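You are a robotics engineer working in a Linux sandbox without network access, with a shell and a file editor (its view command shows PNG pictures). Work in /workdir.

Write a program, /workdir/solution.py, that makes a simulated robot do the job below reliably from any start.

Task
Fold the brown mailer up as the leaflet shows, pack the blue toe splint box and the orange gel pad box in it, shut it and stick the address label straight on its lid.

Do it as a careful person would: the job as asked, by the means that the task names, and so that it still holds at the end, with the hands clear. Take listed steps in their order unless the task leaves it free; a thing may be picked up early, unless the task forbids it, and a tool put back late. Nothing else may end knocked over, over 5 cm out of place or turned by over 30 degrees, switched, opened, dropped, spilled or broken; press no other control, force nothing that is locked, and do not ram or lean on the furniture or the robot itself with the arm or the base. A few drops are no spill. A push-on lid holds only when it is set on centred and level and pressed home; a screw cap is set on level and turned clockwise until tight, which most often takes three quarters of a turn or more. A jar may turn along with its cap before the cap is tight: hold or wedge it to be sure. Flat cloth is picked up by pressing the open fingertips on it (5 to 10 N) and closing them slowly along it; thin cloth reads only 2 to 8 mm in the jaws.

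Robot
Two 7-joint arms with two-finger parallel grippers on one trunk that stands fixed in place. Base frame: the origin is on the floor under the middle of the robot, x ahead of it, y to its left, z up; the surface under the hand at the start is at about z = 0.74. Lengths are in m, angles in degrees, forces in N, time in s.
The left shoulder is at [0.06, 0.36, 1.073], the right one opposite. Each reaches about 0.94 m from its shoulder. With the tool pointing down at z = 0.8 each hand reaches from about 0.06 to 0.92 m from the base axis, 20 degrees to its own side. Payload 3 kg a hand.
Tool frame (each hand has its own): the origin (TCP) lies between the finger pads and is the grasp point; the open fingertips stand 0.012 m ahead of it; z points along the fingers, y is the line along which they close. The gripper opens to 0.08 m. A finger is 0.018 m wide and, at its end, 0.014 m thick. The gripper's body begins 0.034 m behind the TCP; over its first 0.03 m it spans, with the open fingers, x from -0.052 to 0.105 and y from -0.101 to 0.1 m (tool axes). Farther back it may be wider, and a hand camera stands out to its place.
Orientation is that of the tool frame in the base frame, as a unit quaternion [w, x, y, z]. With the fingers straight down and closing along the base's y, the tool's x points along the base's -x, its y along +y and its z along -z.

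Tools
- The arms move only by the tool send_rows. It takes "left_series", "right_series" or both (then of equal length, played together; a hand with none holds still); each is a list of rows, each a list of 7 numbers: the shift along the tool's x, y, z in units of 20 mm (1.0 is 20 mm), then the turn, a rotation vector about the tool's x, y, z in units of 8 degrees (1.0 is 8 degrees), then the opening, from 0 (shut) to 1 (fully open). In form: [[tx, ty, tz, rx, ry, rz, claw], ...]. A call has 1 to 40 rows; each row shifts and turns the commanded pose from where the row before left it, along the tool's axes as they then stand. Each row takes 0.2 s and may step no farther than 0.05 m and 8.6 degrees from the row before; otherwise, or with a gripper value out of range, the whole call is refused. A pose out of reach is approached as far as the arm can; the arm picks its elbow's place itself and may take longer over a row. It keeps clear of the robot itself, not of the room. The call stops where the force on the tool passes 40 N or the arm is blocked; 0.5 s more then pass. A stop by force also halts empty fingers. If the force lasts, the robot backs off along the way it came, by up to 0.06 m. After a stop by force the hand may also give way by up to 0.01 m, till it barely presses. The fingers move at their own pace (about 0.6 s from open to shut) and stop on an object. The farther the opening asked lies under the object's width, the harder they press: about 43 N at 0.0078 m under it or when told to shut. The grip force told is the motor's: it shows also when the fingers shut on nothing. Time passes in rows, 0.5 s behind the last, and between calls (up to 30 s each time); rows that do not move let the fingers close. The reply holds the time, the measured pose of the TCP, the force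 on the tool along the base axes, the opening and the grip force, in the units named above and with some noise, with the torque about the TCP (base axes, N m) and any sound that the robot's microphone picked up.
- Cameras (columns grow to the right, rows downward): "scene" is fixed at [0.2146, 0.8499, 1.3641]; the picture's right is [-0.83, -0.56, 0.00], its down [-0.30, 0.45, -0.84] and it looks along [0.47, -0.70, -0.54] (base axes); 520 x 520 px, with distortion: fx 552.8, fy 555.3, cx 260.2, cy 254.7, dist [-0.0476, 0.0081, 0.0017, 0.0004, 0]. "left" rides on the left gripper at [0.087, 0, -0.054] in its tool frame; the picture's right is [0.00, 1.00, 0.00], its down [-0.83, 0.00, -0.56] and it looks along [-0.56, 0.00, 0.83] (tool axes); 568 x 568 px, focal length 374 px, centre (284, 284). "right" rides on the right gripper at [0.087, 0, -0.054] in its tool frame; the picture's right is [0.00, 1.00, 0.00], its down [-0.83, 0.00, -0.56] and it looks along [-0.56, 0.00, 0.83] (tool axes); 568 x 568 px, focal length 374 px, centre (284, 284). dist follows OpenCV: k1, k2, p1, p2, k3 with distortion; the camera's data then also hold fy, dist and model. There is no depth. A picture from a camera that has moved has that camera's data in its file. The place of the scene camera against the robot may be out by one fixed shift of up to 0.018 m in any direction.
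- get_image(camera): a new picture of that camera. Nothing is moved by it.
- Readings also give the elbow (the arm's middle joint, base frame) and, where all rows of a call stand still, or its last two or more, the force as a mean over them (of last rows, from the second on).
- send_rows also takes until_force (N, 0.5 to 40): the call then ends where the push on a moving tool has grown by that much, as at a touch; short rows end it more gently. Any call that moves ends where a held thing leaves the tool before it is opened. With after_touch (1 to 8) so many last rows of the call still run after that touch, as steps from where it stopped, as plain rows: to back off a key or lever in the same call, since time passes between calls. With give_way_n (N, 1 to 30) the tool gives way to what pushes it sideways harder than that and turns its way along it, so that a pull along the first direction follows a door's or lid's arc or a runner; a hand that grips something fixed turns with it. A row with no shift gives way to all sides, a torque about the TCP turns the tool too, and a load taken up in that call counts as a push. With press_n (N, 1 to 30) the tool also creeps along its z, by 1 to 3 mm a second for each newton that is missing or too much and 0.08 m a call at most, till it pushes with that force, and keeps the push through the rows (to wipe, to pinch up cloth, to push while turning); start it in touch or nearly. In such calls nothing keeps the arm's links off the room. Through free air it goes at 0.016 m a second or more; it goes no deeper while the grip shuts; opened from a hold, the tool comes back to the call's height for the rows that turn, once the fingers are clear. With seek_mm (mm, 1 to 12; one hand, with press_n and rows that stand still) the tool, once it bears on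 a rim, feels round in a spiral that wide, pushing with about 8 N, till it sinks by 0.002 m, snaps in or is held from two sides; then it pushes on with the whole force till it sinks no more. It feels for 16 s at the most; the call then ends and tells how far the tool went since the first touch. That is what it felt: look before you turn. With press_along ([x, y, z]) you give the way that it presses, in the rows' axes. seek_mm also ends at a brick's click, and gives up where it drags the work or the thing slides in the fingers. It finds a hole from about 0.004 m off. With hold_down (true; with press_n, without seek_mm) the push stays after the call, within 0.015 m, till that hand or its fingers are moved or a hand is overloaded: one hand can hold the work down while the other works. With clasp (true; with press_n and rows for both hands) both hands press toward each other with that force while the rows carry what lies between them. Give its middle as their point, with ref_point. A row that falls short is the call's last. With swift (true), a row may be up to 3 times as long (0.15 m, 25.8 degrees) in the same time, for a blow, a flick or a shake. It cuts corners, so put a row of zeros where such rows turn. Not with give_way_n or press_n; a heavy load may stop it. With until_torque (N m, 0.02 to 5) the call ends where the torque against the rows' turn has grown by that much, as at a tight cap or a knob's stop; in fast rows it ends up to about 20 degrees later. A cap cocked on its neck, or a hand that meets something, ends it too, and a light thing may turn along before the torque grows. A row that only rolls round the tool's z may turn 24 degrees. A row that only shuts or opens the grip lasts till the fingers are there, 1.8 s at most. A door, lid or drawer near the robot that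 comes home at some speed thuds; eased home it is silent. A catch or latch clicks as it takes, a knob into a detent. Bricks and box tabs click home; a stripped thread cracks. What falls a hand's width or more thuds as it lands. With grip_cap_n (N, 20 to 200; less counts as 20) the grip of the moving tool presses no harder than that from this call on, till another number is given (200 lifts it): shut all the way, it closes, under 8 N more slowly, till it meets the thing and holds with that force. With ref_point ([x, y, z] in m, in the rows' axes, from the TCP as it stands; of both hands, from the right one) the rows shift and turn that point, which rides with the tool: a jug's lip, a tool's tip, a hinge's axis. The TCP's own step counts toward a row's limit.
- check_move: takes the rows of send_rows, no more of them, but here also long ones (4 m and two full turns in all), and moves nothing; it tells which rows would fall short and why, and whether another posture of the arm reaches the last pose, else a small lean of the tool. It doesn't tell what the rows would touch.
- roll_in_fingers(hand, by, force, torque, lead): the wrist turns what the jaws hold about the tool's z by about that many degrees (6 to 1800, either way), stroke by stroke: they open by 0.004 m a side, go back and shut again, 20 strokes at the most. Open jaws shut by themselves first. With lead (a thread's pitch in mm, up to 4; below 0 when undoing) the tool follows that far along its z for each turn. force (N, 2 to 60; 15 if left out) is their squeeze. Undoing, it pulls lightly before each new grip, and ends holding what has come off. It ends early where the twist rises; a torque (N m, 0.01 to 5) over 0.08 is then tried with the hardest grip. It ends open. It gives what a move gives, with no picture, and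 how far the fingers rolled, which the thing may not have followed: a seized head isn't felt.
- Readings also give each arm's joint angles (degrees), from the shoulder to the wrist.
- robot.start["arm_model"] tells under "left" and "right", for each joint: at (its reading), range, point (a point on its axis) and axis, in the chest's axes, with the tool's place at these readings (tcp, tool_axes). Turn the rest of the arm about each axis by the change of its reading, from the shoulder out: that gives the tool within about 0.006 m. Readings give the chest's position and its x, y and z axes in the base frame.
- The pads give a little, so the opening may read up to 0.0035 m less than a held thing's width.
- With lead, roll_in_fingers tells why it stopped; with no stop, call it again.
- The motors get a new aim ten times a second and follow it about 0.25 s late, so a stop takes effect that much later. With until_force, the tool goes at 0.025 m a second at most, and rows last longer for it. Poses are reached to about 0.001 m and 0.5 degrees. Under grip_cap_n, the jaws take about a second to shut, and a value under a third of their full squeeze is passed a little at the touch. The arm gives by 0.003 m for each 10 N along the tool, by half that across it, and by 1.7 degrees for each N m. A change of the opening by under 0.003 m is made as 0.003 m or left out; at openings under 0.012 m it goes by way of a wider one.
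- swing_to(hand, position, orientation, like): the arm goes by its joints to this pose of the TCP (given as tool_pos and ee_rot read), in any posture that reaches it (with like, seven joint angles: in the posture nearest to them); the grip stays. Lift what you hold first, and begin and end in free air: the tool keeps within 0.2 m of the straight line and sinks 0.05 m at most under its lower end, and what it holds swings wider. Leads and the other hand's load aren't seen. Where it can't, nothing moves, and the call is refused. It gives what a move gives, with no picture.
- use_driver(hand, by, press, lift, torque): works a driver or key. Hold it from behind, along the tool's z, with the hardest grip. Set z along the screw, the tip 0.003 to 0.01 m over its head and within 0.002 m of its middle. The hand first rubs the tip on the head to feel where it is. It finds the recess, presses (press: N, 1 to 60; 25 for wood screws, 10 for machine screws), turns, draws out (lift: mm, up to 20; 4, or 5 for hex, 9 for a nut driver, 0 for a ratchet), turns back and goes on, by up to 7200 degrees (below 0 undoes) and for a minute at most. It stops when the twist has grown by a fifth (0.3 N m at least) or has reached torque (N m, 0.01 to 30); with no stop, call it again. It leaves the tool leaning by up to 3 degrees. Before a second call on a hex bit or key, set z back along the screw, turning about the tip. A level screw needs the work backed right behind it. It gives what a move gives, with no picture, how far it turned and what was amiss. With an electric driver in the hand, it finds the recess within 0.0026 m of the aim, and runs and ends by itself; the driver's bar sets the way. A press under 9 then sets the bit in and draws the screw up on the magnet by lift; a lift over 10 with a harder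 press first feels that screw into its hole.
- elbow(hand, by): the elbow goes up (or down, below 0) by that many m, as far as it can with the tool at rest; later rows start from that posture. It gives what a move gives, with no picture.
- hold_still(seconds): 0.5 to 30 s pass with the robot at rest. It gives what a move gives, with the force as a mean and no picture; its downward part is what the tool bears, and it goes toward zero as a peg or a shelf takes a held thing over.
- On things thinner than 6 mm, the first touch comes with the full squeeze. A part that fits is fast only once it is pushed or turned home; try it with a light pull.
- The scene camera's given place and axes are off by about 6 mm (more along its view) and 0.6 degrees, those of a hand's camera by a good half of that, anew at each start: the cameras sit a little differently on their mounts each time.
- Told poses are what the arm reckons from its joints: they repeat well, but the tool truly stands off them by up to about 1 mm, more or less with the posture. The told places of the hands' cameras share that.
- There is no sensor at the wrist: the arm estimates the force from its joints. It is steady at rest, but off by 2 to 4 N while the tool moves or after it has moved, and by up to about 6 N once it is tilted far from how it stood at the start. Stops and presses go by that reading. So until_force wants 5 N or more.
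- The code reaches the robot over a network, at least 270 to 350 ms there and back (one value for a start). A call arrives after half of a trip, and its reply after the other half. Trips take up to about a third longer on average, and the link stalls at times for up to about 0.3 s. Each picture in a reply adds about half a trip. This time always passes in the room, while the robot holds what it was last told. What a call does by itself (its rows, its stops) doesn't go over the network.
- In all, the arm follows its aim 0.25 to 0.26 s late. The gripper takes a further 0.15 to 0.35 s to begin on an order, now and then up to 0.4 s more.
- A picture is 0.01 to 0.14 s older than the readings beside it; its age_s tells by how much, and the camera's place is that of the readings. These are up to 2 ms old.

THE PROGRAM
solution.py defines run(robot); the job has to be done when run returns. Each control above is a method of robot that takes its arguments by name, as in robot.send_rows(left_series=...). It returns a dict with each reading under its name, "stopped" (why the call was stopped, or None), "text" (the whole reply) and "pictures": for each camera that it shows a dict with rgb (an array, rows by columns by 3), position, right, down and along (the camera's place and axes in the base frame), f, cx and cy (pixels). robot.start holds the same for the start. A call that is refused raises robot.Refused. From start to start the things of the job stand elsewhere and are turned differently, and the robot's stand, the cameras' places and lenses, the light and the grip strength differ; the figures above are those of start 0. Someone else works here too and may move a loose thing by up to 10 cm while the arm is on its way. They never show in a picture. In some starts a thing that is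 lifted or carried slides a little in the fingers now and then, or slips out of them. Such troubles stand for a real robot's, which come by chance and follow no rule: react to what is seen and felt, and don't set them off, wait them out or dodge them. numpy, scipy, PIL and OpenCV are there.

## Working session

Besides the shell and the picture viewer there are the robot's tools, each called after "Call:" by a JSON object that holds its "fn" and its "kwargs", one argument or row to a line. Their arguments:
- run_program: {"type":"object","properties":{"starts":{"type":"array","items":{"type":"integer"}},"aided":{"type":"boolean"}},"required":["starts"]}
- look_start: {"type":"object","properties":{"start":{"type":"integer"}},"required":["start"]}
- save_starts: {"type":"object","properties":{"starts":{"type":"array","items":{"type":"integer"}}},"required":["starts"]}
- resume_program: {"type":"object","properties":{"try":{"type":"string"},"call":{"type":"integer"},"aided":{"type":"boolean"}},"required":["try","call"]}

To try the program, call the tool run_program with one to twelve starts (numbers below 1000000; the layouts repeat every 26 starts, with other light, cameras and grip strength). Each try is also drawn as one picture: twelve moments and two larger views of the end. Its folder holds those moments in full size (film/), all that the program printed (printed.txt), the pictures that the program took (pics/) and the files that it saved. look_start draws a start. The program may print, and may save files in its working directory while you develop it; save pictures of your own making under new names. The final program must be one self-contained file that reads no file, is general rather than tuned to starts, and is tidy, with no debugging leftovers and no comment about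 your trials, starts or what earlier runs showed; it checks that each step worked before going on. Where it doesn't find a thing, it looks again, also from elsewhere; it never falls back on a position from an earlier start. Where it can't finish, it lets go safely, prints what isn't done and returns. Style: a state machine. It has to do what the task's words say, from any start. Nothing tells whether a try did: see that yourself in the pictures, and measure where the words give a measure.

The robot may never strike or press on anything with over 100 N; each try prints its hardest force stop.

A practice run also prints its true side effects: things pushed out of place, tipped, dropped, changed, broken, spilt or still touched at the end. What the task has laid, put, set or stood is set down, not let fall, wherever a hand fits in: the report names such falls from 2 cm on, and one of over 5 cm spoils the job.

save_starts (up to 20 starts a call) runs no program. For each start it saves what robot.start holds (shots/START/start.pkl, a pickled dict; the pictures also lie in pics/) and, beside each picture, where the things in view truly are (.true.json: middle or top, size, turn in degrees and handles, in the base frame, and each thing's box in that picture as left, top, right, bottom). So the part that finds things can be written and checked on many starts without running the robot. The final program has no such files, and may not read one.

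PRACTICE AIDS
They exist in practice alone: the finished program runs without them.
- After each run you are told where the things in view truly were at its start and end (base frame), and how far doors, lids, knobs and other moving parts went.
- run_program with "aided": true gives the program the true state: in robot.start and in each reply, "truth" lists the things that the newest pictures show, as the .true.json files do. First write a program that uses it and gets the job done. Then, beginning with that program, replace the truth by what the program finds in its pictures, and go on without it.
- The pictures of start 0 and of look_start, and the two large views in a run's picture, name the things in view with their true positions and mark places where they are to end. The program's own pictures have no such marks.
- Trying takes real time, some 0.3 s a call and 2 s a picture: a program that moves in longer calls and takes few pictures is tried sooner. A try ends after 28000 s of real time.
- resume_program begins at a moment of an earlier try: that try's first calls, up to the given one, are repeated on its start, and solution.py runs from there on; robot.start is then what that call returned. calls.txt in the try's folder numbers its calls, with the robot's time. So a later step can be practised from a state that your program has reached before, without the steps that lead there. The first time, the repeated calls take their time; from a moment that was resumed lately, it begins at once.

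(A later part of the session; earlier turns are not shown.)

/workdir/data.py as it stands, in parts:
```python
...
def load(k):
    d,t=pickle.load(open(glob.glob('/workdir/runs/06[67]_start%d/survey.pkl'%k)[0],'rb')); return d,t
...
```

```bash
cd /workdir && sed -n 421,900p src/4_job.py
```

```text
        self.let_go(holder)
        self.watch({(panel, side): 90 for panel in ('outer', 'top', 'inner')})
        require(latched, 'the tabs of the wall did not click home')
        self.require_angle(('outer', side), 75, 105)

    def latch(self, hand, frame, first):
        """Squeezes the double wall and bears down on it, by turns with open and with shut fingers, till it clicks."""
        arms, idle = self.arms, self.arms.force(hand)[2]
        arms.heard = ''

        def clicked():
            return 'click' in arms.heard

        def bear(limit):
            for _ in range(14):
                if not clicked() and arms.force(hand)[2] - idle <= limit:
                    arms.move(hand, arms.aim[hand].raised(-2))
            for _ in range(3):
                arms.wait(2)
                if clicked():
                    break
        for attempt in range(4):
            arms.move(hand, wall_pose(frame, 73, 28), 6)
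            arms.grip(hand, 0)
            arms.wait(8 if first and not attempt else 2)
            if (attempt + first) % 2:
                arms.grip(hand, 34)
                arms.move(hand, [wall_pose(frame, 90, 26), wall_pose(frame, 90, 16)], 3)
                bear(30)
                arms.move(hand, wall_pose(frame, 86, 26), 6)
            else:
                arms.grip(hand, 0, grip_cap_n=20)
                bear(27)
                arms.move(hand, wall_pose(frame, 90, 28, 0), 6)
                arms.grip(hand, 34, grip_cap_n=200)
                if clicked():
                    arms.move(hand, [wall_pose(frame, 80, 26), wall_pose(frame, 80, 12)], 4)
                    arms.wait(2)
            if clicked():
                return True
        return False

    def right_wall(self):
        self.roll_wall(1, True)
        return State.LEFT_WALL

    def left_wall(self):
        self.roll_wall(-1, False)
        self.mailer['back'] = 90
        return State.PACK_BLUE

    # ------------------------------------------------------------ packing, shutting and labelling

    def bring(self, goal):
        """Slides the folded mailer to goal, unless it is there, and returns its frame."""
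        frame = frame_of(self.mailer)
        if np.linalg.norm(goal.centre - frame.centre) > 0.015 or abs(wrap(goal.yaw - frame.yaw)) > 8:
            self.hold(goal.sided(-1))
            self.let_go('right')
            self.watch({'lid': self.mailer['lid']})
        return frame_of(self.mailer, goal.side)

    def packed(self, name, frame, under):
        """Whether the box is seen lying in the mailer."""
        x, y, _ = frame.at(0, 0)
        views = self.views_from(self.headroom(), left=frame.pose((30, -10, 200), 180, gap=80))
        return bool(find_good(views, name, (x - 0.04, x + 0.04, y - 0.05, y + 0.05), under))

    def pack(self, name, under):
        """Lays a box in the mailer, on the height under. It comes in from the side, below the open lid."""
        arms, frame = self.arms, self.bring(self.table.station(90, -90))
        if self.tries and self.packed(name, frame, under):
            return
        self.find(name)
        self.pick(name)

        def pose(u, v, w, lean=0):
            return frame.pose((u, v, w), 180, (0, lean))
        u, v, _ = frame.of(arms.aim['left'].tip)
        self.carry(name, [pose(min(u, -230), v, 42), pose(-210, -35, 45)])
        self.confirm('right')
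        self.carry(name, [pose(-180, -35, 95), pose(-20, -35, 95, -4), pose(0, 2, 85, -8)])
        arms.move('left', pose(0, 2, max(27, under + 12), -8), 6)
        self.taken_at = None
        arms.grip('left', GOODS[name][1] + 5.5, grip_cap_n=200)
        arms.move('left', [arms.aim['left'].backed(60), pose(-20, -35, 100).but(gap=60)], 15)
        require(self.packed(name, frame, under), 'the %s box is not in the mailer' % name)

    def pack_blue(self):
        self.pack('blue', CARD)
        return State.PACK_ORANGE

    def pack_orange(self):
        self.pack('orange', CARD + GOODS['blue'][2])
        return State.SHUT

    def shut(self):
        """While the right hand holds the mailer, the left raises the lid and bends the tuck flap
        between its fingers, so that the flap goes in behind the front wall."""
        arms, frame = self.arms, self.bring(self.table.station(125, 0, -1))
        pinch, behind = side_pinch(frame, 24), straddle_pose(frame, 27, 44)
        come = self.approach('left', [frame.shifted(behind, v=130), frame.shifted(behind, v=40)])
        bend = [straddle_pose(frame, *key) for key in (
            (27, 44), (42, 52), (58, 57), (72, 62), (84, 72), (90, 88), (92, 104), (94, 126))]
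        lower = [straddle_pose(frame, *key) for key in (
            (110, 126), (124, 126), (136, 126), (146, 124), (152, 122), (156, 118))]
        close = [lid_pose(frame, *key) for key in ((157, -18, 64), (164, -6, 66), (172, 4, 66), (180, 8, 66))]
        self.retire()
        arms.enter('right', self.approach('right', [pinch.backed(70), pinch]), come + bend)
        arms.move('right', [pinch.backed(70), pinch.backed(40)])
        self.confirm('left')
        arms.move('right', pinch, 12)
        self.pinch('right', 'the side wall', 9)
        arms.enter('left', come + bend, after=lower + close)
        arms.move('left', come)
        arms.move('left', bend, 8)
        arms.wait(5 + 5 * self.tries)
        arms.grip('right', 20)
        arms.move('right', [pinch.backed(30), pinch.backed(100)], 25)
        arms.swing('right', lookout('right', frame.centre, 0.28))
        arms.move('left', lower, 5)
        arms.move('left', close, 4)
        arms.move('left', arms.aim['left'].raised(-6), 2)
        arms.wait(10)
        arms.move('left', arms.aim['left'].raised(30), 5)
        self.mailer.update({('wing', side): 90 for side in (1, -1)})
        self.watch({'lid': 90, 'tuck': 90})
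        self.require_angle('lid', 84, 100)
        return State.LABEL

    def find_label(self):
        table = self.table
        for back, spin in ((0.03, 0), (0.05, 40), (0.05, -40)):
            spot = frame_of(table.things['feeder']).at(0, -LABEL_OUT)
            views = self.views_from(200, right=overhead(spot, 200, back, spin))
            table.things['feeder'] = find_feeder(views, table.bounds) or find_feeder(self.scan()[1::2], table.bounds)
            require(table.things['feeder'], 'the feeder is not in sight')
            label = find_label(views, table.things['feeder'])
            if label:
                return frame_of(label)
        raise Setback('there is no label on the feeder')

    def take_label(self):
        """Takes the label in the way that the arm can follow best. Returns the skew and the side of the camera."""
        arms, label = self.arms, self.find_label()

        def keys(grasp):
            return sum([*taking_paths(label, *grasp), *laying_paths(frame_of(self.mailer), *grasp)], [])

        def merit(grasp):
            return max([own for own, _ in arms.courses('right', keys(grasp))], default=-np.inf) - abs(grasp[0]) / 5
        grasp = max(itertools.product((0, 15, -15, 30, -30), (0, 180)), key=merit)
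        reach, peel = taking_paths(label, *grasp)
        arms.enter('right', keys(grasp))
        arms.move('right', reach[:2], 20)
        arms.feel('right', reach[2])
        arms.move('right', peel[:1] * 4 + peel[1:3], 4)
        arms.move('right', peel[3])
        require(arms.opening('right') > 0.15, 'the label is not in the fingers')
        return grasp

    def label(self):
        """Sees how the label sits in the fingers, lays its far end on the lid and holds that while they let go."""
        arms, (skew, camera) = self.arms, self.take_label()
        for _ in range(TRIES):
            frame = frame_of(self.mailer)
            hover, _, _ = laying_paths(frame, skew, camera)
            arms.move('right', hover)
            arms.enter('left', [lookout('left', frame.centre, 0.06), dab_pose(frame, 60, 90), dab_pose(frame, 30, 70)])
            views = self.eyes.views(['left'])
            if not self.has_moved(views):
                break
        held = Frame(hover[1].tip, frame.yaw)
        seen = label_over_lid(views, Frame(held.at(0, LABEL_GRIP), frame.yaw), hover[1].height, -35)
        label = frame_of(seen) if seen else Frame(held.at(0, LABEL_GRIP), frame.yaw)
        _, lower, leave = laying_paths(frame, skew + frame.yaw - label.yaw, camera, label.of(held.centre))
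        arms.move('right', [lower[0].raised(12), lower[0]], 12)
        arms.move('right', lower[1:], 3)
        arms.move('left', [dab_pose(frame, 90, 150), dab_pose(frame, 60, 90), dab_pose(frame, 30, 70)], 15)
        arms.press('left', 12, 6)
        arms.move('right', leave[:4], 3)
        arms.move('right', leave[4:])
        arms.lift('left', 15)
        return State.DAB

    def dab(self):
        arms, frame = self.arms, frame_of(self.mailer)
        arms.travel(70, left=dab_pose(frame, 32, 75))
        for v in range(32, -41, -12):
            arms.move('left', dab_pose(frame, v, 70), 10)
            arms.press('left', 12, 7)
            arms.lift('left', 14)
        self.retire('left')
        arms.move('right', arms.aim['right'].above(200).but(lean=(0, 0)))
        self.retire('right')
        views = self.eyes.views()
        self.look(views)
        frame = frame_of(self.mailer)
        label = label_over_lid(views, frame, LID_HINGE[1], 0)
        require(label, 'the label is not seen on the lid')
        require(abs(label['yaw'] - frame.yaw) < 4 and apart(label, self.mailer) < 15, 'the label is not straight')
        return State.DONE


def run(robot):
    Job(robot).run()
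```

```bash
cd /workdir && cat rs.py && cat dev.py | head -120 && cat tr.sh last.sh mk.sh && ls runs | tail -12
```

```text
import sys,glob,re,os
os.system('cat /workdir/src/*.py > /workdir/prog.py')
extra=sys.argv[3] if len(sys.argv)>3 else 'tries=2'
if sys.argv[1]=='-': res=None; extra=sys.argv[2] if len(sys.argv)>2 else 'tries=2'
else:
    d=glob.glob('/workdir/runs/%s*'%sys.argv[1])[0]; res=(sys.argv[1],sys.argv[2])
    t=float(re.search(r'== %s t([\d.]+)'%sys.argv[2],open(d+'/log.txt').read()).group(1))
    c=min((l.split() for l in open(d+'/calls.txt')),key=lambda l:abs(float(l[1])-t)); print(os.path.basename(d),'call',c,t)
open('/workdir/solution.py','w').write("import sys; sys.path.insert(0,'/workdir')\nimport dev\ndef run(robot): dev.run(robot,resume=%r,%s)\n"%(res,extra))
"""development harness: logs, snapshots and resumes for prog.py"""
import numpy as np, cv2, pickle, glob, os, time, traceback, builtins
import prog as P
np.set_printoptions(precision=1,suppress=True,linewidth=200)
def log(*a,f='log.txt'):
    with open(f,'a') as o: builtins.print(*a,file=o)
def trace(*a): log(*a,f='trace.txt')
def both(*a): log(*a); trace('##',*a)
NAMES={'front wall':'front','back wall':'back','lid':'lid','tuck flap':'tuck'}
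for s,n in ((1,'right'),(-1,'left')):
    for a,b in (('front ear','front ear'),('back ear','back ear'),('lid wing','wing'),('outer wall','outer'),('wall top','top'),('inner wall','inner')): NAMES[n+' '+a]=(b,s)
def short(k): return k if isinstance(k,str) else ('R' if k[1]>0 else 'L')+''.join(w[:3] if i else w[0] if ' ' in k[0] else w for i,w in enumerate(k[0].split()))
GOOD={'blue':'blue toe splint box','orange':'orange gel pad box'}
class Proxy:
    def __init__(s,robot):
        s.r=robot; s.start=robot.start; s.Refused=robot.Refused; s.truth={}; s.age={}; s.t=robot.start.get('time',0); s.shown={}; s.take(robot.start); s.job=None; s.n=0
    def take(s,r):
        s.t=r.get('time',s.t)
        for t in r.get('truth') or []: s.truth[t['name']]=t; s.age[t['name']]=s.t
    def angles(s): return {k:s.truth['brown mailer '+n]['now'] for n,k in NAMES.items() if 'brown mailer '+n in s.truth}
    def pose(s):
        m=s.truth.get('brown mailer'); return m and (m['centre'][0]*1000,m['centre'][1]*1000,m['yaw'],m['tilt'])
    def call(s,name,**kw):
        r=getattr(s.r,name)(**kw); s.take(r); s.n+=1
        if name not in('get_image','check_move'):
            with open('moves.pkl','ab') as o: pickle.dump((name,kw,{k:v for k,v in r.items() if k not in('pictures','truth')}),o)
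        if name in('send_rows','hold_still','swing_to','elbow'):
            o='%6.1f %s'%(s.t,'wait' if name=='hold_still' else '')
            fr=s.job and s.job.mailer and P.frame_of(s.job.mailer)
            for h in P.HANDS:
                if h+'_series' in kw or kw.get('hand')==h or name=='hold_still' and np.linalg.norm(r[h+'_force'])>4:
                    w,x,y,z=r[h+'_ee_rot']; tip=np.array(r[h+'_tool_pos'])+0.012*P.Rotation.from_quat([x,y,z,w]).as_matrix()[:,2]; F=np.array(r[h+'_force'])
                    if fr: tip=fr.of(tip); F=F@fr.axes
                    else: tip=tip*1000
                    o+=' %s%d (%.0f %.0f %.0f) F(%.0f %.0f %.0f) g%.1f'%(h[0].upper(),len(kw.get(h+'_series',())),*tip,*F,r[h+'_opening']*1000)
                    J=np.array(r[h+'_joint angles'])
                    if np.abs(J-s.shown.get(h,0)).max()>12: o+=' J'+','.join('%.0f'%x for x in J); s.shown[h]=J
            a=s.angles()
            for k,v in a.items():
                if abs(v-s.shown.get(k,0))>=1.5: o+=' %s=%.0f'%(short(k),v); s.shown[k]=v
            p=s.pose()
            if p and p!=s.shown.get('p'): o+=' M(%.0f %.0f %.0f t%.0f)'%p; s.shown['p']=p
            trace(o)
            for l in r['text'].split('\n'):
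                if not l.startswith(('left_','right_','chest','time','stopped: None','stops so','left joints','right joints')) and l.strip(): both('  %.0f TEXT'%s.t,l[:220])
        if name=='check_move': trace('check',r['text'][:150])
        return r
    def __getattr__(s,name):
        if name.startswith('__'): raise AttributeError(name)
        return lambda **kw: s.call(name,**kw)
def install(R):
    os.makedirs('views',exist_ok=True); os.makedirs('snap',exist_ok=True); count=[0]; init=P.View.__init__
    def view(self,eyes,hand,picture,solids):
        init(self,eyes,hand,picture,solids); count[0]+=1; self.id=count[0]
        pickle.dump((hand,{**picture,'rgb':cv2.imencode('.png',picture['rgb'])[1]},solids,dict(eyes.mount),dict(eyes.white),dict(R.truth),{k:R.t-v for k,v in R.age.items()}),open('views/%03d.pkl'%self.id,'wb'))
    P.View.__init__=view
    shares=[]; fit=P.fit
    def fit2(*a,**k):
        r=fit(*a,**k); shares.append(r[1]); return r
    P.fit=fit2
    def err(s,t,m=360): return 'NONE' if not s else '(%.0f %.0f %.1f)'%(s['x'],s['y'],s['yaw']) if not t else 'e(%.1f %.1f %.1f)'%(s['x']-t['centre'][0]*1000,s['y']-t['centre'][1]*1000,P.wrap(s['yaw']-t['yaw'],0,m))
    def ids(views): return ','.join(v.hand[0]+str(v.id) for v in views)
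    def wrapfn(name,show):
        f=getattr(P,name)
        def g(views,*a):
            del shares[:]; t0=time.process_time(); r=f(views,*a)
            with open('looks.pkl','ab') as o: pickle.dump((name,[v.id for v in views],a,r),o)
            both('  %.0f %s %s q%s %.1fs'%(R.t,name[:5] if name[0]=='t' else name[5:],ids(views),'/'.join('%.2f'%q for q in shares[-3:]),time.process_time()-t0),show(r,*a)); return r
        setattr(P,name,g)
    def mailer(r,state,fresh):
        if not r: return 'NONE'
        a=R.angles(); old=lambda k:'?' if R.t-R.age['brown mailer '+[n for n in NAMES if NAMES[n]==k][0]]>4 else ''
        return '(%.0f %.0f %.1f) '%(r['x'],r['y'],P.wrap(r['yaw']))+(err(r,R.truth['brown mailer']) if R.truth else '')+''.join(' %s %.0f/%s'%(short(k),r[k],'%.0f%s'%(a[k],old(k)) if k in a else '-') for k in r if k in fresh or k in a and abs(a[k]-r[k])>8 and not old(k))
    wrapfn('track_mailer',mailer)
    wrapfn('find_good',lambda r,n,*a:n+' '+err(r,R.truth.get(GOOD[n]),180))
    wrapfn('find_label',lambda r,*a:err(r,R.truth.get('address label')))
    wrapfn('label_over_lid',lambda r,f,*a:'NONE' if not r else 'dev(%.1f %.1f %.1f) droop %.0f '%(*f.of(P.frame_of(r).centre)[:2],r['yaw']-f.yaw,r['droop'])+err(r,R.truth.get('address label')))
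    wrapfn('find_feeder',lambda r,*a:err(r,None))
    P.print=lambda *a: (both('%.0f PRINT'%R.t,*a),builtins.print(*a))
def snapshot(job,name):
    a=job.arms; r=a.robot; a.robot=None; a.reply={k:v for k,v in a.reply.items() if k not in('pictures',)}
    pickle.dump((job,r.t,r.truth,r.age),open('snap/%s.pkl'%name,'wb')); a.robot=r
class Stop(BaseException): pass
def run(robot,resume=None,until=None,setup=None,tries=None):
    R=Proxy(robot); install(R); t0=time.time()
    if tries: P.TRIES=tries
    if resume:
        job,t,truth,age=pickle.load(open(glob.glob('/workdir/runs/%s*/snap/%s.pkl'%tuple(resume))[0],'rb')); job.arms.robot=R; R.truth={**truth,**R.truth}; R.age={**age,**R.age}
        both('resumed',t,R.t)
    else: job=P.Job(R)
    R.job=job; step=P.Job.step
    def step2(self):
        name=self.state.name+(str(self.tries) if self.tries else ''); snapshot(self,name)
        both('== %s t%.1f real %.0f'%(name,R.t,time.time()-t0),'edge %.3f left %.3f lane %.2f'%(self.table.edge,self.table.left,self.table.lane) if name=='CLEAR' else '')
        if self.state.name==until: raise Stop
        step(self)
    P.Job.step=step2
    try:
        if setup: setup(job,R)
        job.run()
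    except Stop: pass
    except Exception: both(traceback.format_exc()[-900:])
    both('END t%.1f real %.0f'%(R.t,time.time()-t0),' '.join('%s=%.0f'%(short(k),v) for k,v in R.angles().items()))
#!/bin/bash
# tr.sh RUNGLOB t0 t1
cd /workdir; R=$(ls -d runs/$1* | tail -1); awk -v a=${2:-0} -v b=${3:-9999} '{t=($1=="##")?$2:$1; if (t+0>0) T=t+0; if (T>=a && T<=b) print}' $R/trace.txt | cut -c1-${W:-190}
#!/bin/bash
cd /workdir; R=$(ls -d runs/* | tail -1); date; echo $R; cat $R/log.txt | cut -c1-${W:-220}; cd $R
[ $# -gt 0 ] && python3 ../../mont.py ../../tmp/a.png ${C:-3} ${S:-480} $(for a in "$@"; do ls $a; done) 2>&1 | tail -1
#!/bin/bash
cd /workdir; cat src/*.py > prog.py; export OMP_NUM_THREADS=1; for k in "$@"; do python3 mock.py 1 $k > tmp/m_$k.txt 2>&1 & done; wait; for k in "$@"; do cat tmp/m_$k.txt; done | grep -v 'is packed' | cut -c1-${W:-170}
069_start9
070_start9
071_start9
072_start9
073_start9
074_start9
075_start9
076_start9
077_start0
077_start1
077_start3
077_start4
```

```bash
cd /workdir && ls runs/077_start0 | head -30; ls runs/077_start0/pics | tail -5; cat runs/077_start0/printed.txt | tail -60 | cut -c1-260
```

```text
calls.txt
film
film.png
log.txt
looks.pkl
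moves.pkl
pics
printed.txt
snap
solution.py
trace.txt
views
317_right.png
320_left.json
320_left.png
321_right.json
321_right.png
Could not roll the right wall in: a hand was stopped: stopped in row 1 (right hand): the force on the tool passed its limit at 41 N (t.
Could not roll the right wall in: the mailer is not in sight.
Could not roll the right wall in: the mailer is not in sight.
Not done: roll the right wall in; roll the left wall in; pack the toe splint box; pack the gel pad box; shut the lid; lay the label on the lid; press the label down.
```

```bash
cd /workdir && grep -n "==" runs/077_start0/log.txt; grep -n "==" runs/076_start9/log.txt; T=$(grep "== RIGHT_WALL t" runs/077_start0/log.txt | sed 's/.* t\([0-9.]*\) .*/\1/'); ./tr.sh 077_start0 $T 9999 | head -70
```

```text
1:== SURVEY t0.0 real 0 
5:== CLEAR t18.9 real 31 edge 0.401 left 0.798 lane 0.10
10:== WINGS t44.9 real 65 
20:== TUCK t163.3 real 257 
26:== BACK_WALL t247.6 real 391 
29:== FRONT_WALL t325.3 real 552 
32:== LEFT_EARS t388.6 real 670 
35:== RIGHT_EARS t468.3 real 859 
38:== RIGHT_WALL t545.3 real 1045 
42:== RIGHT_WALL1 t612.7 real 1225 
46:== RIGHT_WALL2 t637.2 real 1258 
1:== SURVEY t0.0 real 0 
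5:== CLEAR t18.5 real 20 edge 0.402 left 0.694 lane 0.10
9:== WINGS t44.0 real 43 
19:== TUCK t186.1 real 231 
25:== BACK_WALL t270.6 real 331 
28:== FRONT_WALL t349.8 real 460 
31:== LEFT_EARS t415.4 real 564 
34:== RIGHT_EARS t495.4 real 758 
37:== RIGHT_WALL t572.4 real 929 
41:== LEFT_WALL t648.9 real 1122 
45:== PACK_BLUE t722.6 real 1319 
52:== PACK_ORANGE t782.0 real 1400 
57:== SHUT t818.0 real 1448 
62:== LABEL t912.3 real 1641 
 545.3  L0 (-213 -6 270) F(1 -3 -1) g79.9 J4,-10,-1,137,0,52,-87
 548.0  R0 (214 103 270) F(0 -2 1) g79.9
 551.2  L0 (-77 -65 157) F(-0 0 -2) g79.9 J-42,-13,58,154,54,42,-133
 552.6  L3 (-76 -64 74) F(0 1 -1) g34.0 J-40,14,56,155,41,16,-129
##   553 track r41 q0.99 0.1s (482 132 -103.7) e(-0.3 -0.1 0.3)
 555.0  L4 (-60 -58 32) F(-0 1 -2) g34.0
 556.9  L3 (-60 -58 33) F(-0 1 -2) g3.0 front=85 M(484 133 -103 t1)
 558.6  L4 (-30 -51 32) F(-1 -1 -1) g3.0 J-26,26,47,152,35,5,-122 M(484 102 -104 t0)
 562.1  R0 (258 -45 120) F(-1 0 -0) g79.9 J40,-4,-1,161,92,16,-34 M(483 101 -104 t0)
 563.8  R4 (257 -45 7) F(-2 -1 1) g24.8 J44,20,-7,149,125,24,-69
 566.6  R7 (255 -45 -24) F(-1 -0 2) g18.9
 567.9  R2 (235 -45 -24) F(-0 -0 0) g18.9
 571.9  R16 (127 -8 88) F(0 -1 0) g49.6 J44,17,-1,138,106,18,-44 Rfear=88 Rbear=87 Router=84 Rtop=7 Rinner=6 M(485 102 -103 t0)
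 574.0  R6 (100 -8 78) F(0 -1 3) g49.6 Rfear=91 Rbear=92 Router=90 Rtop=21 Rinner=13 M(485 102 -104 t0)
 577.9  R15 (84 -5 37) F(-11 -4 16) g35.2 J74,33,-27,126,33,27,36 Rbear=89 Router=89 Rtop=43 Rinner=101 M(483 99 -104 t0)
 579.0  R1 (84 -3 35) F(-9 -8 15) g35.2 Rtop=40 Rinner=105
 580.5  R1 (86 -3 34) F(-4 -6 15) g19.6 Rinner=118 M(484 98 -104 t0)
 589.3 wait R0 (88 -2 33) F(-0 -4 10) g8.9 back=80 Router=90 Rtop=56 Rinner=123 M(485 101 -104 t0)
 591.2  R1 (88 -3 33) F(-2 -1 3) g34.0 Rtop=45 Rinner=112 M(484 101 -104 t0)
 594.1  R10 (103 -2 21) F(-8 -5 11) g34.8 Rtop=55 Rinner=122 M(482 98 -105 t0)
 595.2  R1 (103 -2 21) F(-7 -5 16) g34.4 Rtop=57
 596.3  R1 (103 -2 21) F(-5 -6 22) g34.0 back=81 Rtop=59 Rinner=119
 597.3  R1 (102 -2 21) F(-5 -7 24) g34.0 Rtop=64 Rinner=114
 598.4  R1 (102 -1 20) F(-4 -8 29) g34.0 Rtop=67 Rinner=110
 599.5  R1 (102 -2 20) F(-3 -9 32) g33.7 Rtop=70 Rinner=108
 600.5  R1 (102 -2 20) F(-3 -8 36) g33.7
 601.8  R1 (101 -1 20) F(-2 -3 5) g34.0 Rtop=67 M(482 99 -105 t0)
##   602 TEXT stopped in row 1 (right hand): the force on the tool passed its limit at 41 N (the readings are from after the stop); the commanded pose is now the measured one
## 602 PRINT Could not roll the right wall in: a hand was stopped: stopped in row 1 (right hand): the force on the tool passed its limit at 41 N (t.
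 603.2  L1 (-57 -58 32) F(0 -1 -3) g30.0 front=83 M(483 98 -104 t0)
 607.5  L16 (-80 -63 200) F(-0 -1 -2) g30.0 J-34,-21,59,150,27,44,-101 M(483 97 -105 t0)
 608.6  R1 (101 -1 20) F(-0 -3 7) g34.0
 612.7  R16 (103 -2 199) F(-1 -1 1) g33.7 J82,9,-40,129,8,45,52 front=80 Rfear=86 Rbear=79 Router=52 Rtop=38 Rinner=73 M(443 105 -103 t40)
## == RIGHT_WALL1 t612.7 real 1225 
 615.0  L2 (-80 -63 200) F(0 -1 -1) g79.9 R2 (103 -2 199) F(-1 -1 1) g79.5
 617.7  L0 (-213 -7 270) F(1 -1 -0) g79.9 J6,-9,0,137,0,52,-84 back=80
 621.5  R0 (212 107 270) F(-2 -2 0) g79.5 J53,-2,-27,128,-1,54,-64
##   622 track l42,r43 q0.24/0.24 0.6s NONE
 626.6  L12 (-262 -135 270) F(1 -2 -1) g79.9 J-10,-30,6,156,3,54,-6 R12 (269 7 270) F(-2 -2 1) g79.5 J44,-21,-15,148,-7,53,35
 630.2  L8 (-282 15 271) F(-0 -0 0) g79.9 J-18,-3,17,130,1,54,59 R8 (182 139 270) F(-0 -2 2) g79.5 J39,6,-14,118,2,56,85
##   630 track l42,r43,l44,r45,l46,r47 q0.53/0.41 1.2s NONE
## 630 PRINT Could not roll the right wall in: the mailer is not in sight.
 633.6  L1 (-282 15 270) F(-0 -0 -1) g79.9
 634.9  L2 (-282 15 270) F(0 -0 -1) g79.9
 636.0  R1 (182 139 270) F(-0 -2 3) g79.5
 637.2  R2 (182 139 270) F(0 -2 2) g79.5
## == RIGHT_WALL2 t637.2 real 1258 
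 638.5  L2 (-282 15 270) F(0 -0 -1) g79.9 R2 (182 139 270) F(0 -2 2) g79.5
 642.9  L0 (-213 -7 270) F(0 -1 -1) g79.9 J6,-9,0,137,0,52,-84
 647.6  R0 (213 108 270) F(-1 -1 1) g79.5 J34,-1,-8,128,-0,54,-64
##   648 track l48,r49 q0.24/0.24 0.7s NONE
 652.7  L12 (-184 -90 270) F(-0 0 -1) g79.9 J-3,-26,12,152,6,53,4 R12 (347 51 270) F(-3 -2 1) g79.5 J20,-23,-4,150,-2,52,18
 657.2  L8 (-204 60 270) F(1 -1 0) g79.9 J-11,2,19,124,-1,54,69 R8 (260 183 270) F(-1 -1 2) g79.5 J15,4,1,121,0,55,76
##   657 track l48,r49,l50,r51,l52,r53 q0.28/0.28 1.2s NONE
## 657 PRINT Could not roll the right wall in: the mailer is not in sight.
 660.6  L1 (-203 60 270) F(1 -1 0) g79.9
 661.9  L2 (-203 60 270) F(1 -1 0) g79.9
 663.0  R1 (260 183 270) F(-1 -1 2) g79.5
 664.3  R2 (260 183 270) F(-1 -1 2) g79.5
## 664 PRINT Not done: roll the right wall in; roll the left wall in; pack the toe splint box; pack the gel pad box; shut the lid; lay the label on the lid; press the label down.
## END t664.3 real 1292 front=80 back=80 lid=-60 tuck=49 Rfear=86 Rbear=79 Rwing=87 Router=52 Rtop=38 Rinner=73 Lfear=87 Lbear=80 Lwing=87 Louter=1 Ltop=0 Linner=-0
```

```bash
cd /workdir && T=$(grep "== RIGHT_WALL t" runs/076_start9/log.txt | sed 's/.* t\([0-9.]*\) .*/\1/'); T2=$(grep "== PACK_BLUE t" runs/076_start9/log.txt | sed 's/.* t\([0-9.]*\) .*/\1/'); ./tr.sh 076_start9 $T $T2 | head -130; cat start0/pics/000_scene.true.json 2>/dev/null | head -5; ls shots | head -30
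```

```text
 572.4  L0 (-213 -7 270) F(0 1 0) g80.1 J2,-10,0,138,0,52,-87 tuck=49
 576.9  L0 (-77 -65 159) F(0 1 3) g80.1 J-42,-13,58,154,54,42,-133
 578.8  L3 (-77 -65 74) F(0 1 2) g34.5 J-40,14,56,155,39,16,-128
##   579 track r41 q1.00 0.1s (484 131 -104.3) e(1.4 -0.2 -0.3)
 581.1  L4 (-59 -59 31) F(1 1 3) g34.5
 583.1  L3 (-60 -59 31) F(1 1 2) g2.9 front=86 M(484 132 -104 t0)
 584.8  L4 (-30 -53 32) F(1 -0 2) g2.9 J-26,26,46,152,33,6,-121 M(483 101 -104 t0)
 588.4  R0 (258 -45 120) F(-0 -1 -0) g80.1 J41,-4,-2,160,93,16,-35
 590.1  R4 (258 -46 7) F(1 -1 0) g25.1 J44,20,-8,150,124,24,-69 M(483 102 -104 t0)
 592.8  R7 (256 -46 -23) F(1 -1 -0) g19.1
 594.1  R2 (235 -46 -23) F(0 -1 0) g19.1
 598.2  R16 (127 -9 87) F(1 -1 -0) g49.7 J45,17,-1,138,106,19,-43 Rfear=89 Rbear=88 Router=84 Rtop=7 Rinner=6 M(484 102 -104 t0)
 600.2  R6 (100 -8 79) F(2 -1 2) g49.7 Rfear=90 Rbear=91 Router=90 Rtop=20 Rinner=13
 604.1  R15 (85 -7 35) F(-6 -2 11) g34.5 J74,33,-27,126,33,28,36 Rbear=89 Router=89 Rtop=49 Rinner=99 M(482 100 -104 t0)
 605.2  R1 (86 -4 33) F(-5 -5 7) g34.5 Rtop=46 Rinner=104 M(483 99 -104 t0)
 606.6  R1 (88 -3 32) F(0 -4 7) g10.6 Router=90 Rtop=50 Rinner=125 M(483 101 -104 t0)
 615.6 wait L0 (-60 -59 32) F(2 1 4) g2.9 R0 (89 -3 31) F(1 -4 6) g8.8 back=81 Rtop=58 Rinner=122 M(483 102 -104 t0)
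 617.4  R1 (88 -4 31) F(-1 -2 1) g33.9 Rtop=49 Rinner=109 M(483 101 -104 t0)
 620.4  R10 (104 -2 21) F(-7 -1 7) g34.3 Rtop=58 Rinner=121 M(481 99 -105 t0)
 621.4  R1 (104 -2 21) F(-4 -2 12) g34.1
 622.5  R1 (103 -2 20) F(-3 -3 16) g34.1 Rtop=62 Rinner=117
 623.6  R1 (103 -2 20) F(-2 -3 18) g33.9 Rtop=65 Rinner=114
 624.7  R1 (103 -2 20) F(-0 -5 24) g33.9 back=82 Rtop=69 Rinner=110
 625.8  R1 (102 -2 19) F(-2 -6 28) g33.9 Rtop=73 Rinner=106
 626.8  R1 (102 -2 18) F(-1 -6 30) g33.9 Rtop=80 Rinner=99
##   627 TEXT heard: click, click
 629.7 wait L0 (-57 -59 31) F(6 3 4) g2.9 R0 (102 -2 17) F(-2 -5 27) g33.9 back=88 Rtop=89 Rinner=91
 631.3  R4 (102 -3 27) F(-3 -1 -2) g34.1 front=88 M(482 100 -105 t2)
 634.8  R13 (167 -3 121) F(-0 -1 1) g33.9 J80,12,-40,141,15,31,43 Rtop=88 M(482 102 -104 t2)
 636.8  R3 (167 -2 180) F(0 -1 -0) g80.1 J82,2,-44,140,2,38,52 M(482 101 -104 t2)
 640.6  R0 (212 107 270) F(-1 -2 -0) g80.1 J32,-1,-6,128,-0,54,-64 M(482 102 -104 t2)
 642.1  L1 (-60 -59 31) F(1 1 2) g33.9 M(481 102 -105 t0)
 644.4  L7 (-79 -63 143) F(-0 1 1) g33.9 J-25,-5,50,153,7,31,-86
 646.4  L2 (-78 -62 158) F(1 2 2) g80.1 R2 (213 107 270) F(1 -1 0) g80.1
 648.9  L0 (-213 -7 270) F(0 1 2) g80.1 J6,-9,0,137,0,52,-84
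##   649 track l42,r43 q1.00 0.4s (483 101 -104.6) e(2.0 -0.5 0.4) Router 90/90? Rtop 102/88 Rinner 84/92?
## == LEFT_WALL t648.9 real 1122 
 652.9  R0 (77 -65 205) F(0 -0 -0) g80.1 J44,0,7,145,21,14,-44
 654.8  R5 (77 -65 74) F(-0 -1 -0) g34.1 J31,23,24,141,41,-6,-66
##   655 track l44 q0.99 0.2s (483 102 -104.6) e(2.1 -0.2 0.4) Rtop 102/88
 657.3  R4 (59 -59 32) F(1 -1 -0) g34.1
 659.2  R3 (59 -59 32) F(1 -1 -1) g2.9 M(482 101 -105 t1)
 662.1  R10 (195 -68 31) F(0 -1 1) g2.9 J-9,30,46,158,17,-15,-76 M(427 -11 -91 t1)
 665.3  L0 (-257 -50 120) F(1 1 2) g80.1 J18,-11,-1,168,75,26,-39
 666.9  L4 (-257 -51 7) F(1 -1 3) g24.6 J19,17,-2,156,108,27,-76
 669.1  L7 (-255 -52 -23) F(1 -1 2) g21.8
 670.6  L2 (-235 -51 -24) F(-2 0 3) g21.3 M(427 -12 -90 t1)
 674.7  L16 (-128 -9 87) F(0 -1 4) g49.3 J24,9,5,150,85,29,-50 Lbear=89 Louter=84 Ltop=7 Linner=6 M(428 -12 -91 t1)
 676.8  L6 (-101 -9 78) F(-2 -0 6) g49.5 Louter=90 Ltop=22 Linner=13 M(427 -12 -91 t1)
 680.6  L15 (-90 -7 29) F(3 1 4) g34.3 J61,23,-19,143,25,17,20 Ltop=99 Linner=60 M(426 -10 -90 t1)
 681.7  L1 (-89 -3 29) F(4 -1 4) g34.3 M(428 -11 -91 t1)
 683.2  L1 (-90 -3 31) F(0 -0 10) g9.2 Ltop=71 Linner=109 M(428 -11 -91 t0)
 686.1 wait L0 (-90 -3 31) F(4 0 7) g9.2
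 687.7  L1 (-90 -3 31) F(3 -1 9) g9.2
 688.8  L1 (-90 -3 31) F(2 -3 14) g9.2
 689.9  L1 (-90 -3 31) F(0 -4 19) g9.2
 690.9  L1 (-89 -2 30) F(0 -4 21) g9.5 Ltop=80 Linner=100
##   691 TEXT heard: click, click
 693.8 wait L0 (-89 -2 30) F(-0 -5 22) g9.5
 695.0  L2 (-89 -3 30) F(2 -0 8) g9.5
 696.9  L1 (-89 -3 30) F(0 1 2) g34.5 M(427 -11 -91 t2)
 699.0  L6 (-96 -1 18) F(-0 -1 15) g34.5 Ltop=88 Linner=93 M(427 -11 -91 t0)
 701.9 wait L0 (-96 -1 18) F(0 -0 15) g34.5
 705.6  L14 (-167 -2 120) F(0 0 1) g34.5 J62,1,-33,153,2,26,28 M(427 -11 -91 t2)
 707.8  L4 (-168 -3 193) F(0 1 1) g79.6 J62,-12,-34,151,-11,40,37 back=89
 711.4  L0 (-220 53 270) F(-1 1 1) g79.6 J19,-14,0,142,-0,52,-70
 712.9  R1 (59 -58 32) F(1 -1 -0) g33.9 M(427 -11 -90 t0)
 715.7  R8 (79 -62 176) F(-1 -1 0) g33.9 J-92,14,131,153,-18,37,-36
 717.7  L2 (-220 53 270) F(0 0 2) g79.6 R2 (79 -61 192) F(-0 -2 0) g79.9
 722.6  R0 (220 53 270) F(-1 -1 0) g79.9 J17,-15,0,143,0,52,-73
0
1
10
11
12
2
3
4
5
6
7
8
9
```

```bash
cd /workdir && cat tmp/vv.py; cat rect.py; python3 - <<'E'
import json
d=json.load(open('shots/0/pics/'+sorted(f for f in __import__('os').listdir('shots/0/pics') if 'scene' in f and 'true' in f)[0]))
for t in (d if isinstance(d,list) else d['things']):
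    if 'right' in t['name'] or t['name'] in('brown mailer','brown mailer back wall'): print(t)
E
for s in 1 3 4; do T=$(grep "== RIGHT_WALL t" runs/077_start$s/log.txt | sed 's/.* t\([0-9.]*\) .*/\1/'); ./tr.sh 077_start$s $T 9999 | sed -n 12,30p | cut -c1-130; echo; done
```

```text
import sys,glob,pickle,cv2,numpy as np
sys.path.insert(0,'/workdir')
import prog as P
class E: pass
def view(run,i):
    hand,pic,solids,mount,white,truth,age=pickle.load(open(glob.glob('/workdir/runs/%s*/views/%03d.pkl'%(run,i))[0],'rb'))
    pic={**pic,'rgb':cv2.imdecode(pic['rgb'],1)}; e=E(); e.mount=mount; e.white=white
    v=P.View(e,hand,pic,solids); v.rgb=pic['rgb']; v.truth=truth; v.id=i; return v
def sheet(ims,cols=3,size=480,out='/workdir/tmp/a.png'):
    ims=[cv2.resize(np.uint8(i if i.ndim==3 else np.dstack([np.clip(i,0,1)*255]*3)),(size,size),interpolation=cv2.INTER_AREA) for i in ims]; ims+=[ims[0]*0]*(-len(ims)%cols)
    cv2.imwrite(out,np.vstack([np.hstack(ims[i:i+cols]) for i in range(0,len(ims),cols)])[...,::-1])
if __name__=='__main__':
    ims=[]
    for a in sys.argv[2:]:
        im=view(sys.argv[1],int(a)).rgb.copy(); cv2.putText(im,a,(5,22),0,.8,(255,0,0),2); ims.append(im)
    sheet(ims,3 if len(ims)>4 or len(ims)==3 else 2,440 if len(ims)>4 else 500)
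import numpy as np, cv2, pickle
def project(p,X):
    d=X-np.asarray(p['position']); z=d@np.asarray(p['along']); x=d@np.asarray(p['right'])/z; y=d@np.asarray(p['down'])/z
    if 'dist' in p:
        k1,k2,p1,p2,k3=p['dist']; r=x*x+y*y; k=1+k1*r+k2*r*r+k3*r**3
        x,y=x*k+2*p1*x*y+p2*(r+2*x*x),y*k+p1*(r+2*y*y)+2*p2*x*y
    u=p['f']*x+p['cx']; v=p.get('fy',p['f'])*y+p['cy']
    u=np.where(z>0.01,u,-1e4)
    return np.stack([u,v],-1)
def rect(p,c,yaw,ur,vr,res,z):
    a=np.radians(yaw); U,V=np.meshgrid(np.arange(ur[0],ur[1],res),np.arange(vr[1],vr[0],-res))
    X=np.stack([c[0]+U*np.cos(a)-V*np.sin(a),c[1]+U*np.sin(a)+V*np.cos(a),np.full_like(U,z)],-1)
    m=(project(p,X)-0.5).astype(np.float32)
    return cv2.remap(p['rgb'],m[...,0],m[...,1],cv2.INTER_CUBIC)
{'name': 'brown mailer', 'centre': [0.694, 0.113, 0.741], 'size': [0.186, 0.113, 0.003], 'yaw': 80.0, 'tilt': 0, 'foot_top_z': [0.74, 0.743], 'box': [218, 244, 326, 308]}
{'name': 'brown mailer right lid wing', 'centre': [0.542, 0.247, 0.741], 'handles': [[0.534, 0.27, 0.741]], 'moves': 'turns', 'axis': [0.98, -0.18, 0.0], 'pivot': [0.54, 0.224, 0.741], 'now': 0.0, 'shut_open': [90.0, 0.0], 'box': [286, 320, 337, 360]}
{'name': 'brown mailer right back ear', 'centre': [0.63, 0.242, 0.741], 'handles': [[0.637, 0.26, 0.741]], 'moves': 'turns', 'axis': [0.98, -0.18, 0.0], 'pivot': [0.623, 0.217, 0.741], 'now': 0.0, 'shut_open': [90.0, 0.0], 'box': [243, 307, 285, 332]}
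 549.5  R7 (256 -46 -23) F(1 -2 1) g19.1
 550.7  R2 (235 -46 -23) F(-0 -1 1) g19.1
 554.7  R16 (127 -8 87) F(1 -2 3) g49.3 J44,17,-1,138,105,18,-42 Rfear=89 Rbear=87 Router=84 Rtop=7 Rinner=6
 556.7  R6 (100 -8 78) F(0 -1 6) g49.3 Rfear=90 Rbear=92 Router=90 Rtop=21 Rinner=14
 560.5  R15 (84 -6 36) F(-7 -3 16) g34.6 J74,32,-27,126,33,27,36 Rbear=89 Router=89 Rtop=44 Rinner=101 M(480 100 -104 t0)
 561.6  R1 (84 -4 35) F(-6 -8 13) g34.6 Rtop=41 Rinner=105 M(481 99 -104 t0)
 563.0  R1 (85 -4 34) F(-4 -6 14) g22.0 back=75 Rinner=115 M(480 98 -104 t0)
 571.8 wait R0 (88 -3 32) F(1 -4 10) g9.0 back=79 Router=90 Rtop=55 Rinner=123 M(481 101 -104 t0)
 574.1  R1 (88 -4 32) F(-1 -1 0) g34.2 Rtop=45 Rinner=112 M(480 101 -104 t0)
 577.0  R10 (103 -3 21) F(-6 -1 8) g34.9 Rtop=54 Rinner=122 M(479 98 -105 t0)
 578.0  R1 (103 -3 21) F(-4 -2 14) g34.6 back=81 Rtop=56
 579.1  R1 (103 -2 21) F(-3 -3 18) g34.2 Rtop=59 Rinner=118
 580.2  R1 (103 -2 20) F(-2 -4 21) g34.2 Rtop=64 Rinner=113
 581.2  R1 (102 -2 20) F(-3 -7 26) g34.2 Rtop=67 Rinner=110
 582.3  R1 (102 -2 20) F(-3 -5 28) g33.8 Rtop=70 Rinner=108
 583.3  R1 (102 -2 20) F(-1 -7 34) g33.8 back=82
 584.3  R1 (102 -2 19) F(1 -7 37) g33.8
 585.4  R1 (101 -1 20) F(-0 -1 3) g34.2 Rtop=68 M(480 99 -105 t0)
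##   585 TEXT stopped in row 1 (right hand): the force on the tool passed its limit at 43 N (the readings are from after the stop)

 574.6  R4 (258 -45 6) F(-1 0 1) g24.7 J26,24,7,143,115,18,-66
 576.8  R7 (256 -46 -24) F(0 -1 2) g21.8
 578.0  R2 (235 -45 -24) F(-1 1 1) g21.8 M(529 101 -104 t0)
 582.1  R16 (127 -8 86) F(0 -0 1) g49.7 J28,21,12,132,94,16,-37 Rbear=88 Router=84 Rtop=6 Rinner=6
 584.1  R6 (100 -9 77) F(-1 -1 4) g49.9 Rfear=90 Rbear=92 Router=90 Rtop=23 Rinner=14
 587.9  R15 (84 -6 36) F(-9 -0 15) g34.8 J65,35,-23,119,27,30,37 Rbear=89 Router=89 Rtop=44 Rinner=101 M(528 99 -104 t0)
 588.9  R1 (84 -5 34) F(-8 -5 13) g34.8 Rtop=41 Rinner=105 M(528 98 -104 t0)
 590.4  R1 (86 -4 34) F(-6 -4 14) g22.8 Rinner=115 M(528 97 -105 t0)
 599.2 wait R0 (89 -3 31) F(-2 -0 9) g9.1 back=80 Router=90 Rtop=56 Rinner=123 M(530 100 -104 t0)
 601.0  R1 (89 -4 32) F(-2 1 2) g34.1 Rtop=45 Rinner=112 M(529 100 -104 t0)
 603.9  R10 (103 -3 22) F(-5 -1 12) g34.8 Rtop=54 Rinner=122 M(527 97 -105 t0)
 604.9  R1 (103 -3 21) F(-5 -2 16) g34.3 back=81 Rtop=56
 605.9  R1 (103 -2 21) F(-4 -1 20) g34.3 Rtop=60 Rinner=118 M(527 98 -105 t0)
 606.9  R1 (103 -3 21) F(-3 -2 22) g34.1 Rtop=65 Rinner=112
 608.0  R1 (102 -3 20) F(-2 -4 27) g34.1 Rtop=68 Rinner=109
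 609.0  R1 (102 -3 20) F(-2 -4 30) g34.1
 610.0  R1 (102 -2 20) F(-0 -6 34) g34.1 back=82 Rtop=70 Rinner=107
 611.1  R1 (102 -2 20) F(1 -7 39) g34.1
 612.3  R1 (101 -2 20) F(-1 1 4) g34.1 Rtop=68

 650.1  R2 (235 -46 -25) F(0 1 -2) g19.2
 654.1  R16 (126 -9 86) F(1 2 -2) g49.0 J27,21,13,132,93,16,-37 Rfear=89 Rbear=88 Router=84 Rtop=7 Rinner=6 M(531 102 -103 t0)
 656.2  R6 (100 -9 77) F(1 1 2) g49.6 Rbear=92 Router=90 Rtop=23 Rinner=14 M(531 102 -104 t0)
 660.1  R15 (85 -7 35) F(-6 -0 12) g35.5 J65,36,-23,119,27,30,37 Rbear=89 Router=89 Rtop=48 Rinner=100 M(530 100 -104 t0)
 661.2  R1 (86 -5 33) F(-7 -4 9) g35.5 Rtop=45 Rinner=105 M(531 99 -104 t0)
 662.6  R1 (86 -4 31) F(-4 -3 7) g19.9 Rinner=116 M(531 98 -104 t0)
 671.5 wait back=80 Router=90 Rtop=57 Rinner=122 M(531 101 -104 t0)
 673.6  R1 (89 -4 29) F(-0 1 -0) g34.0 Rtop=49 Rinner=110 M(530 101 -104 t0)
 676.5  R10 (104 -3 21) F(-2 -1 11) g34.6 Rtop=58 Rinner=121 M(529 99 -104 t0)
 677.6  R1 (104 -2 20) F(-4 -1 13) g34.0 Rtop=60 Rinner=119
 678.7  R1 (104 -3 20) F(-2 -4 17) g34.0 Rtop=64 Rinner=114
 679.8  R1 (103 -3 20) F(-2 -3 21) g34.0 back=82 Rtop=68 Rinner=111
 680.9  R1 (103 -3 20) F(-0 -4 24) g33.8 Rtop=69 Rinner=110
 682.0  R1 (102 -3 20) F(2 -6 29) g33.8
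 683.0  R1 (102 -2 20) F(1 -7 33) g33.8
 684.4  R1 (101 -2 20) F(-1 0 2) g34.0 Rtop=67 M(530 99 -104 t0)
##   684 TEXT stopped in row 1 (right hand): the force on the tool passed its limit at 41 N (the readings are from after the stop)
## 684 PRINT Could not roll the right wall in: a hand was stopped: stopped in row 1 (right hand): the force on the tool passed its
 685.8  L1 (-58 -59 32) F(-0 1 0) g29.8 M(530 97 -104 t0)
```

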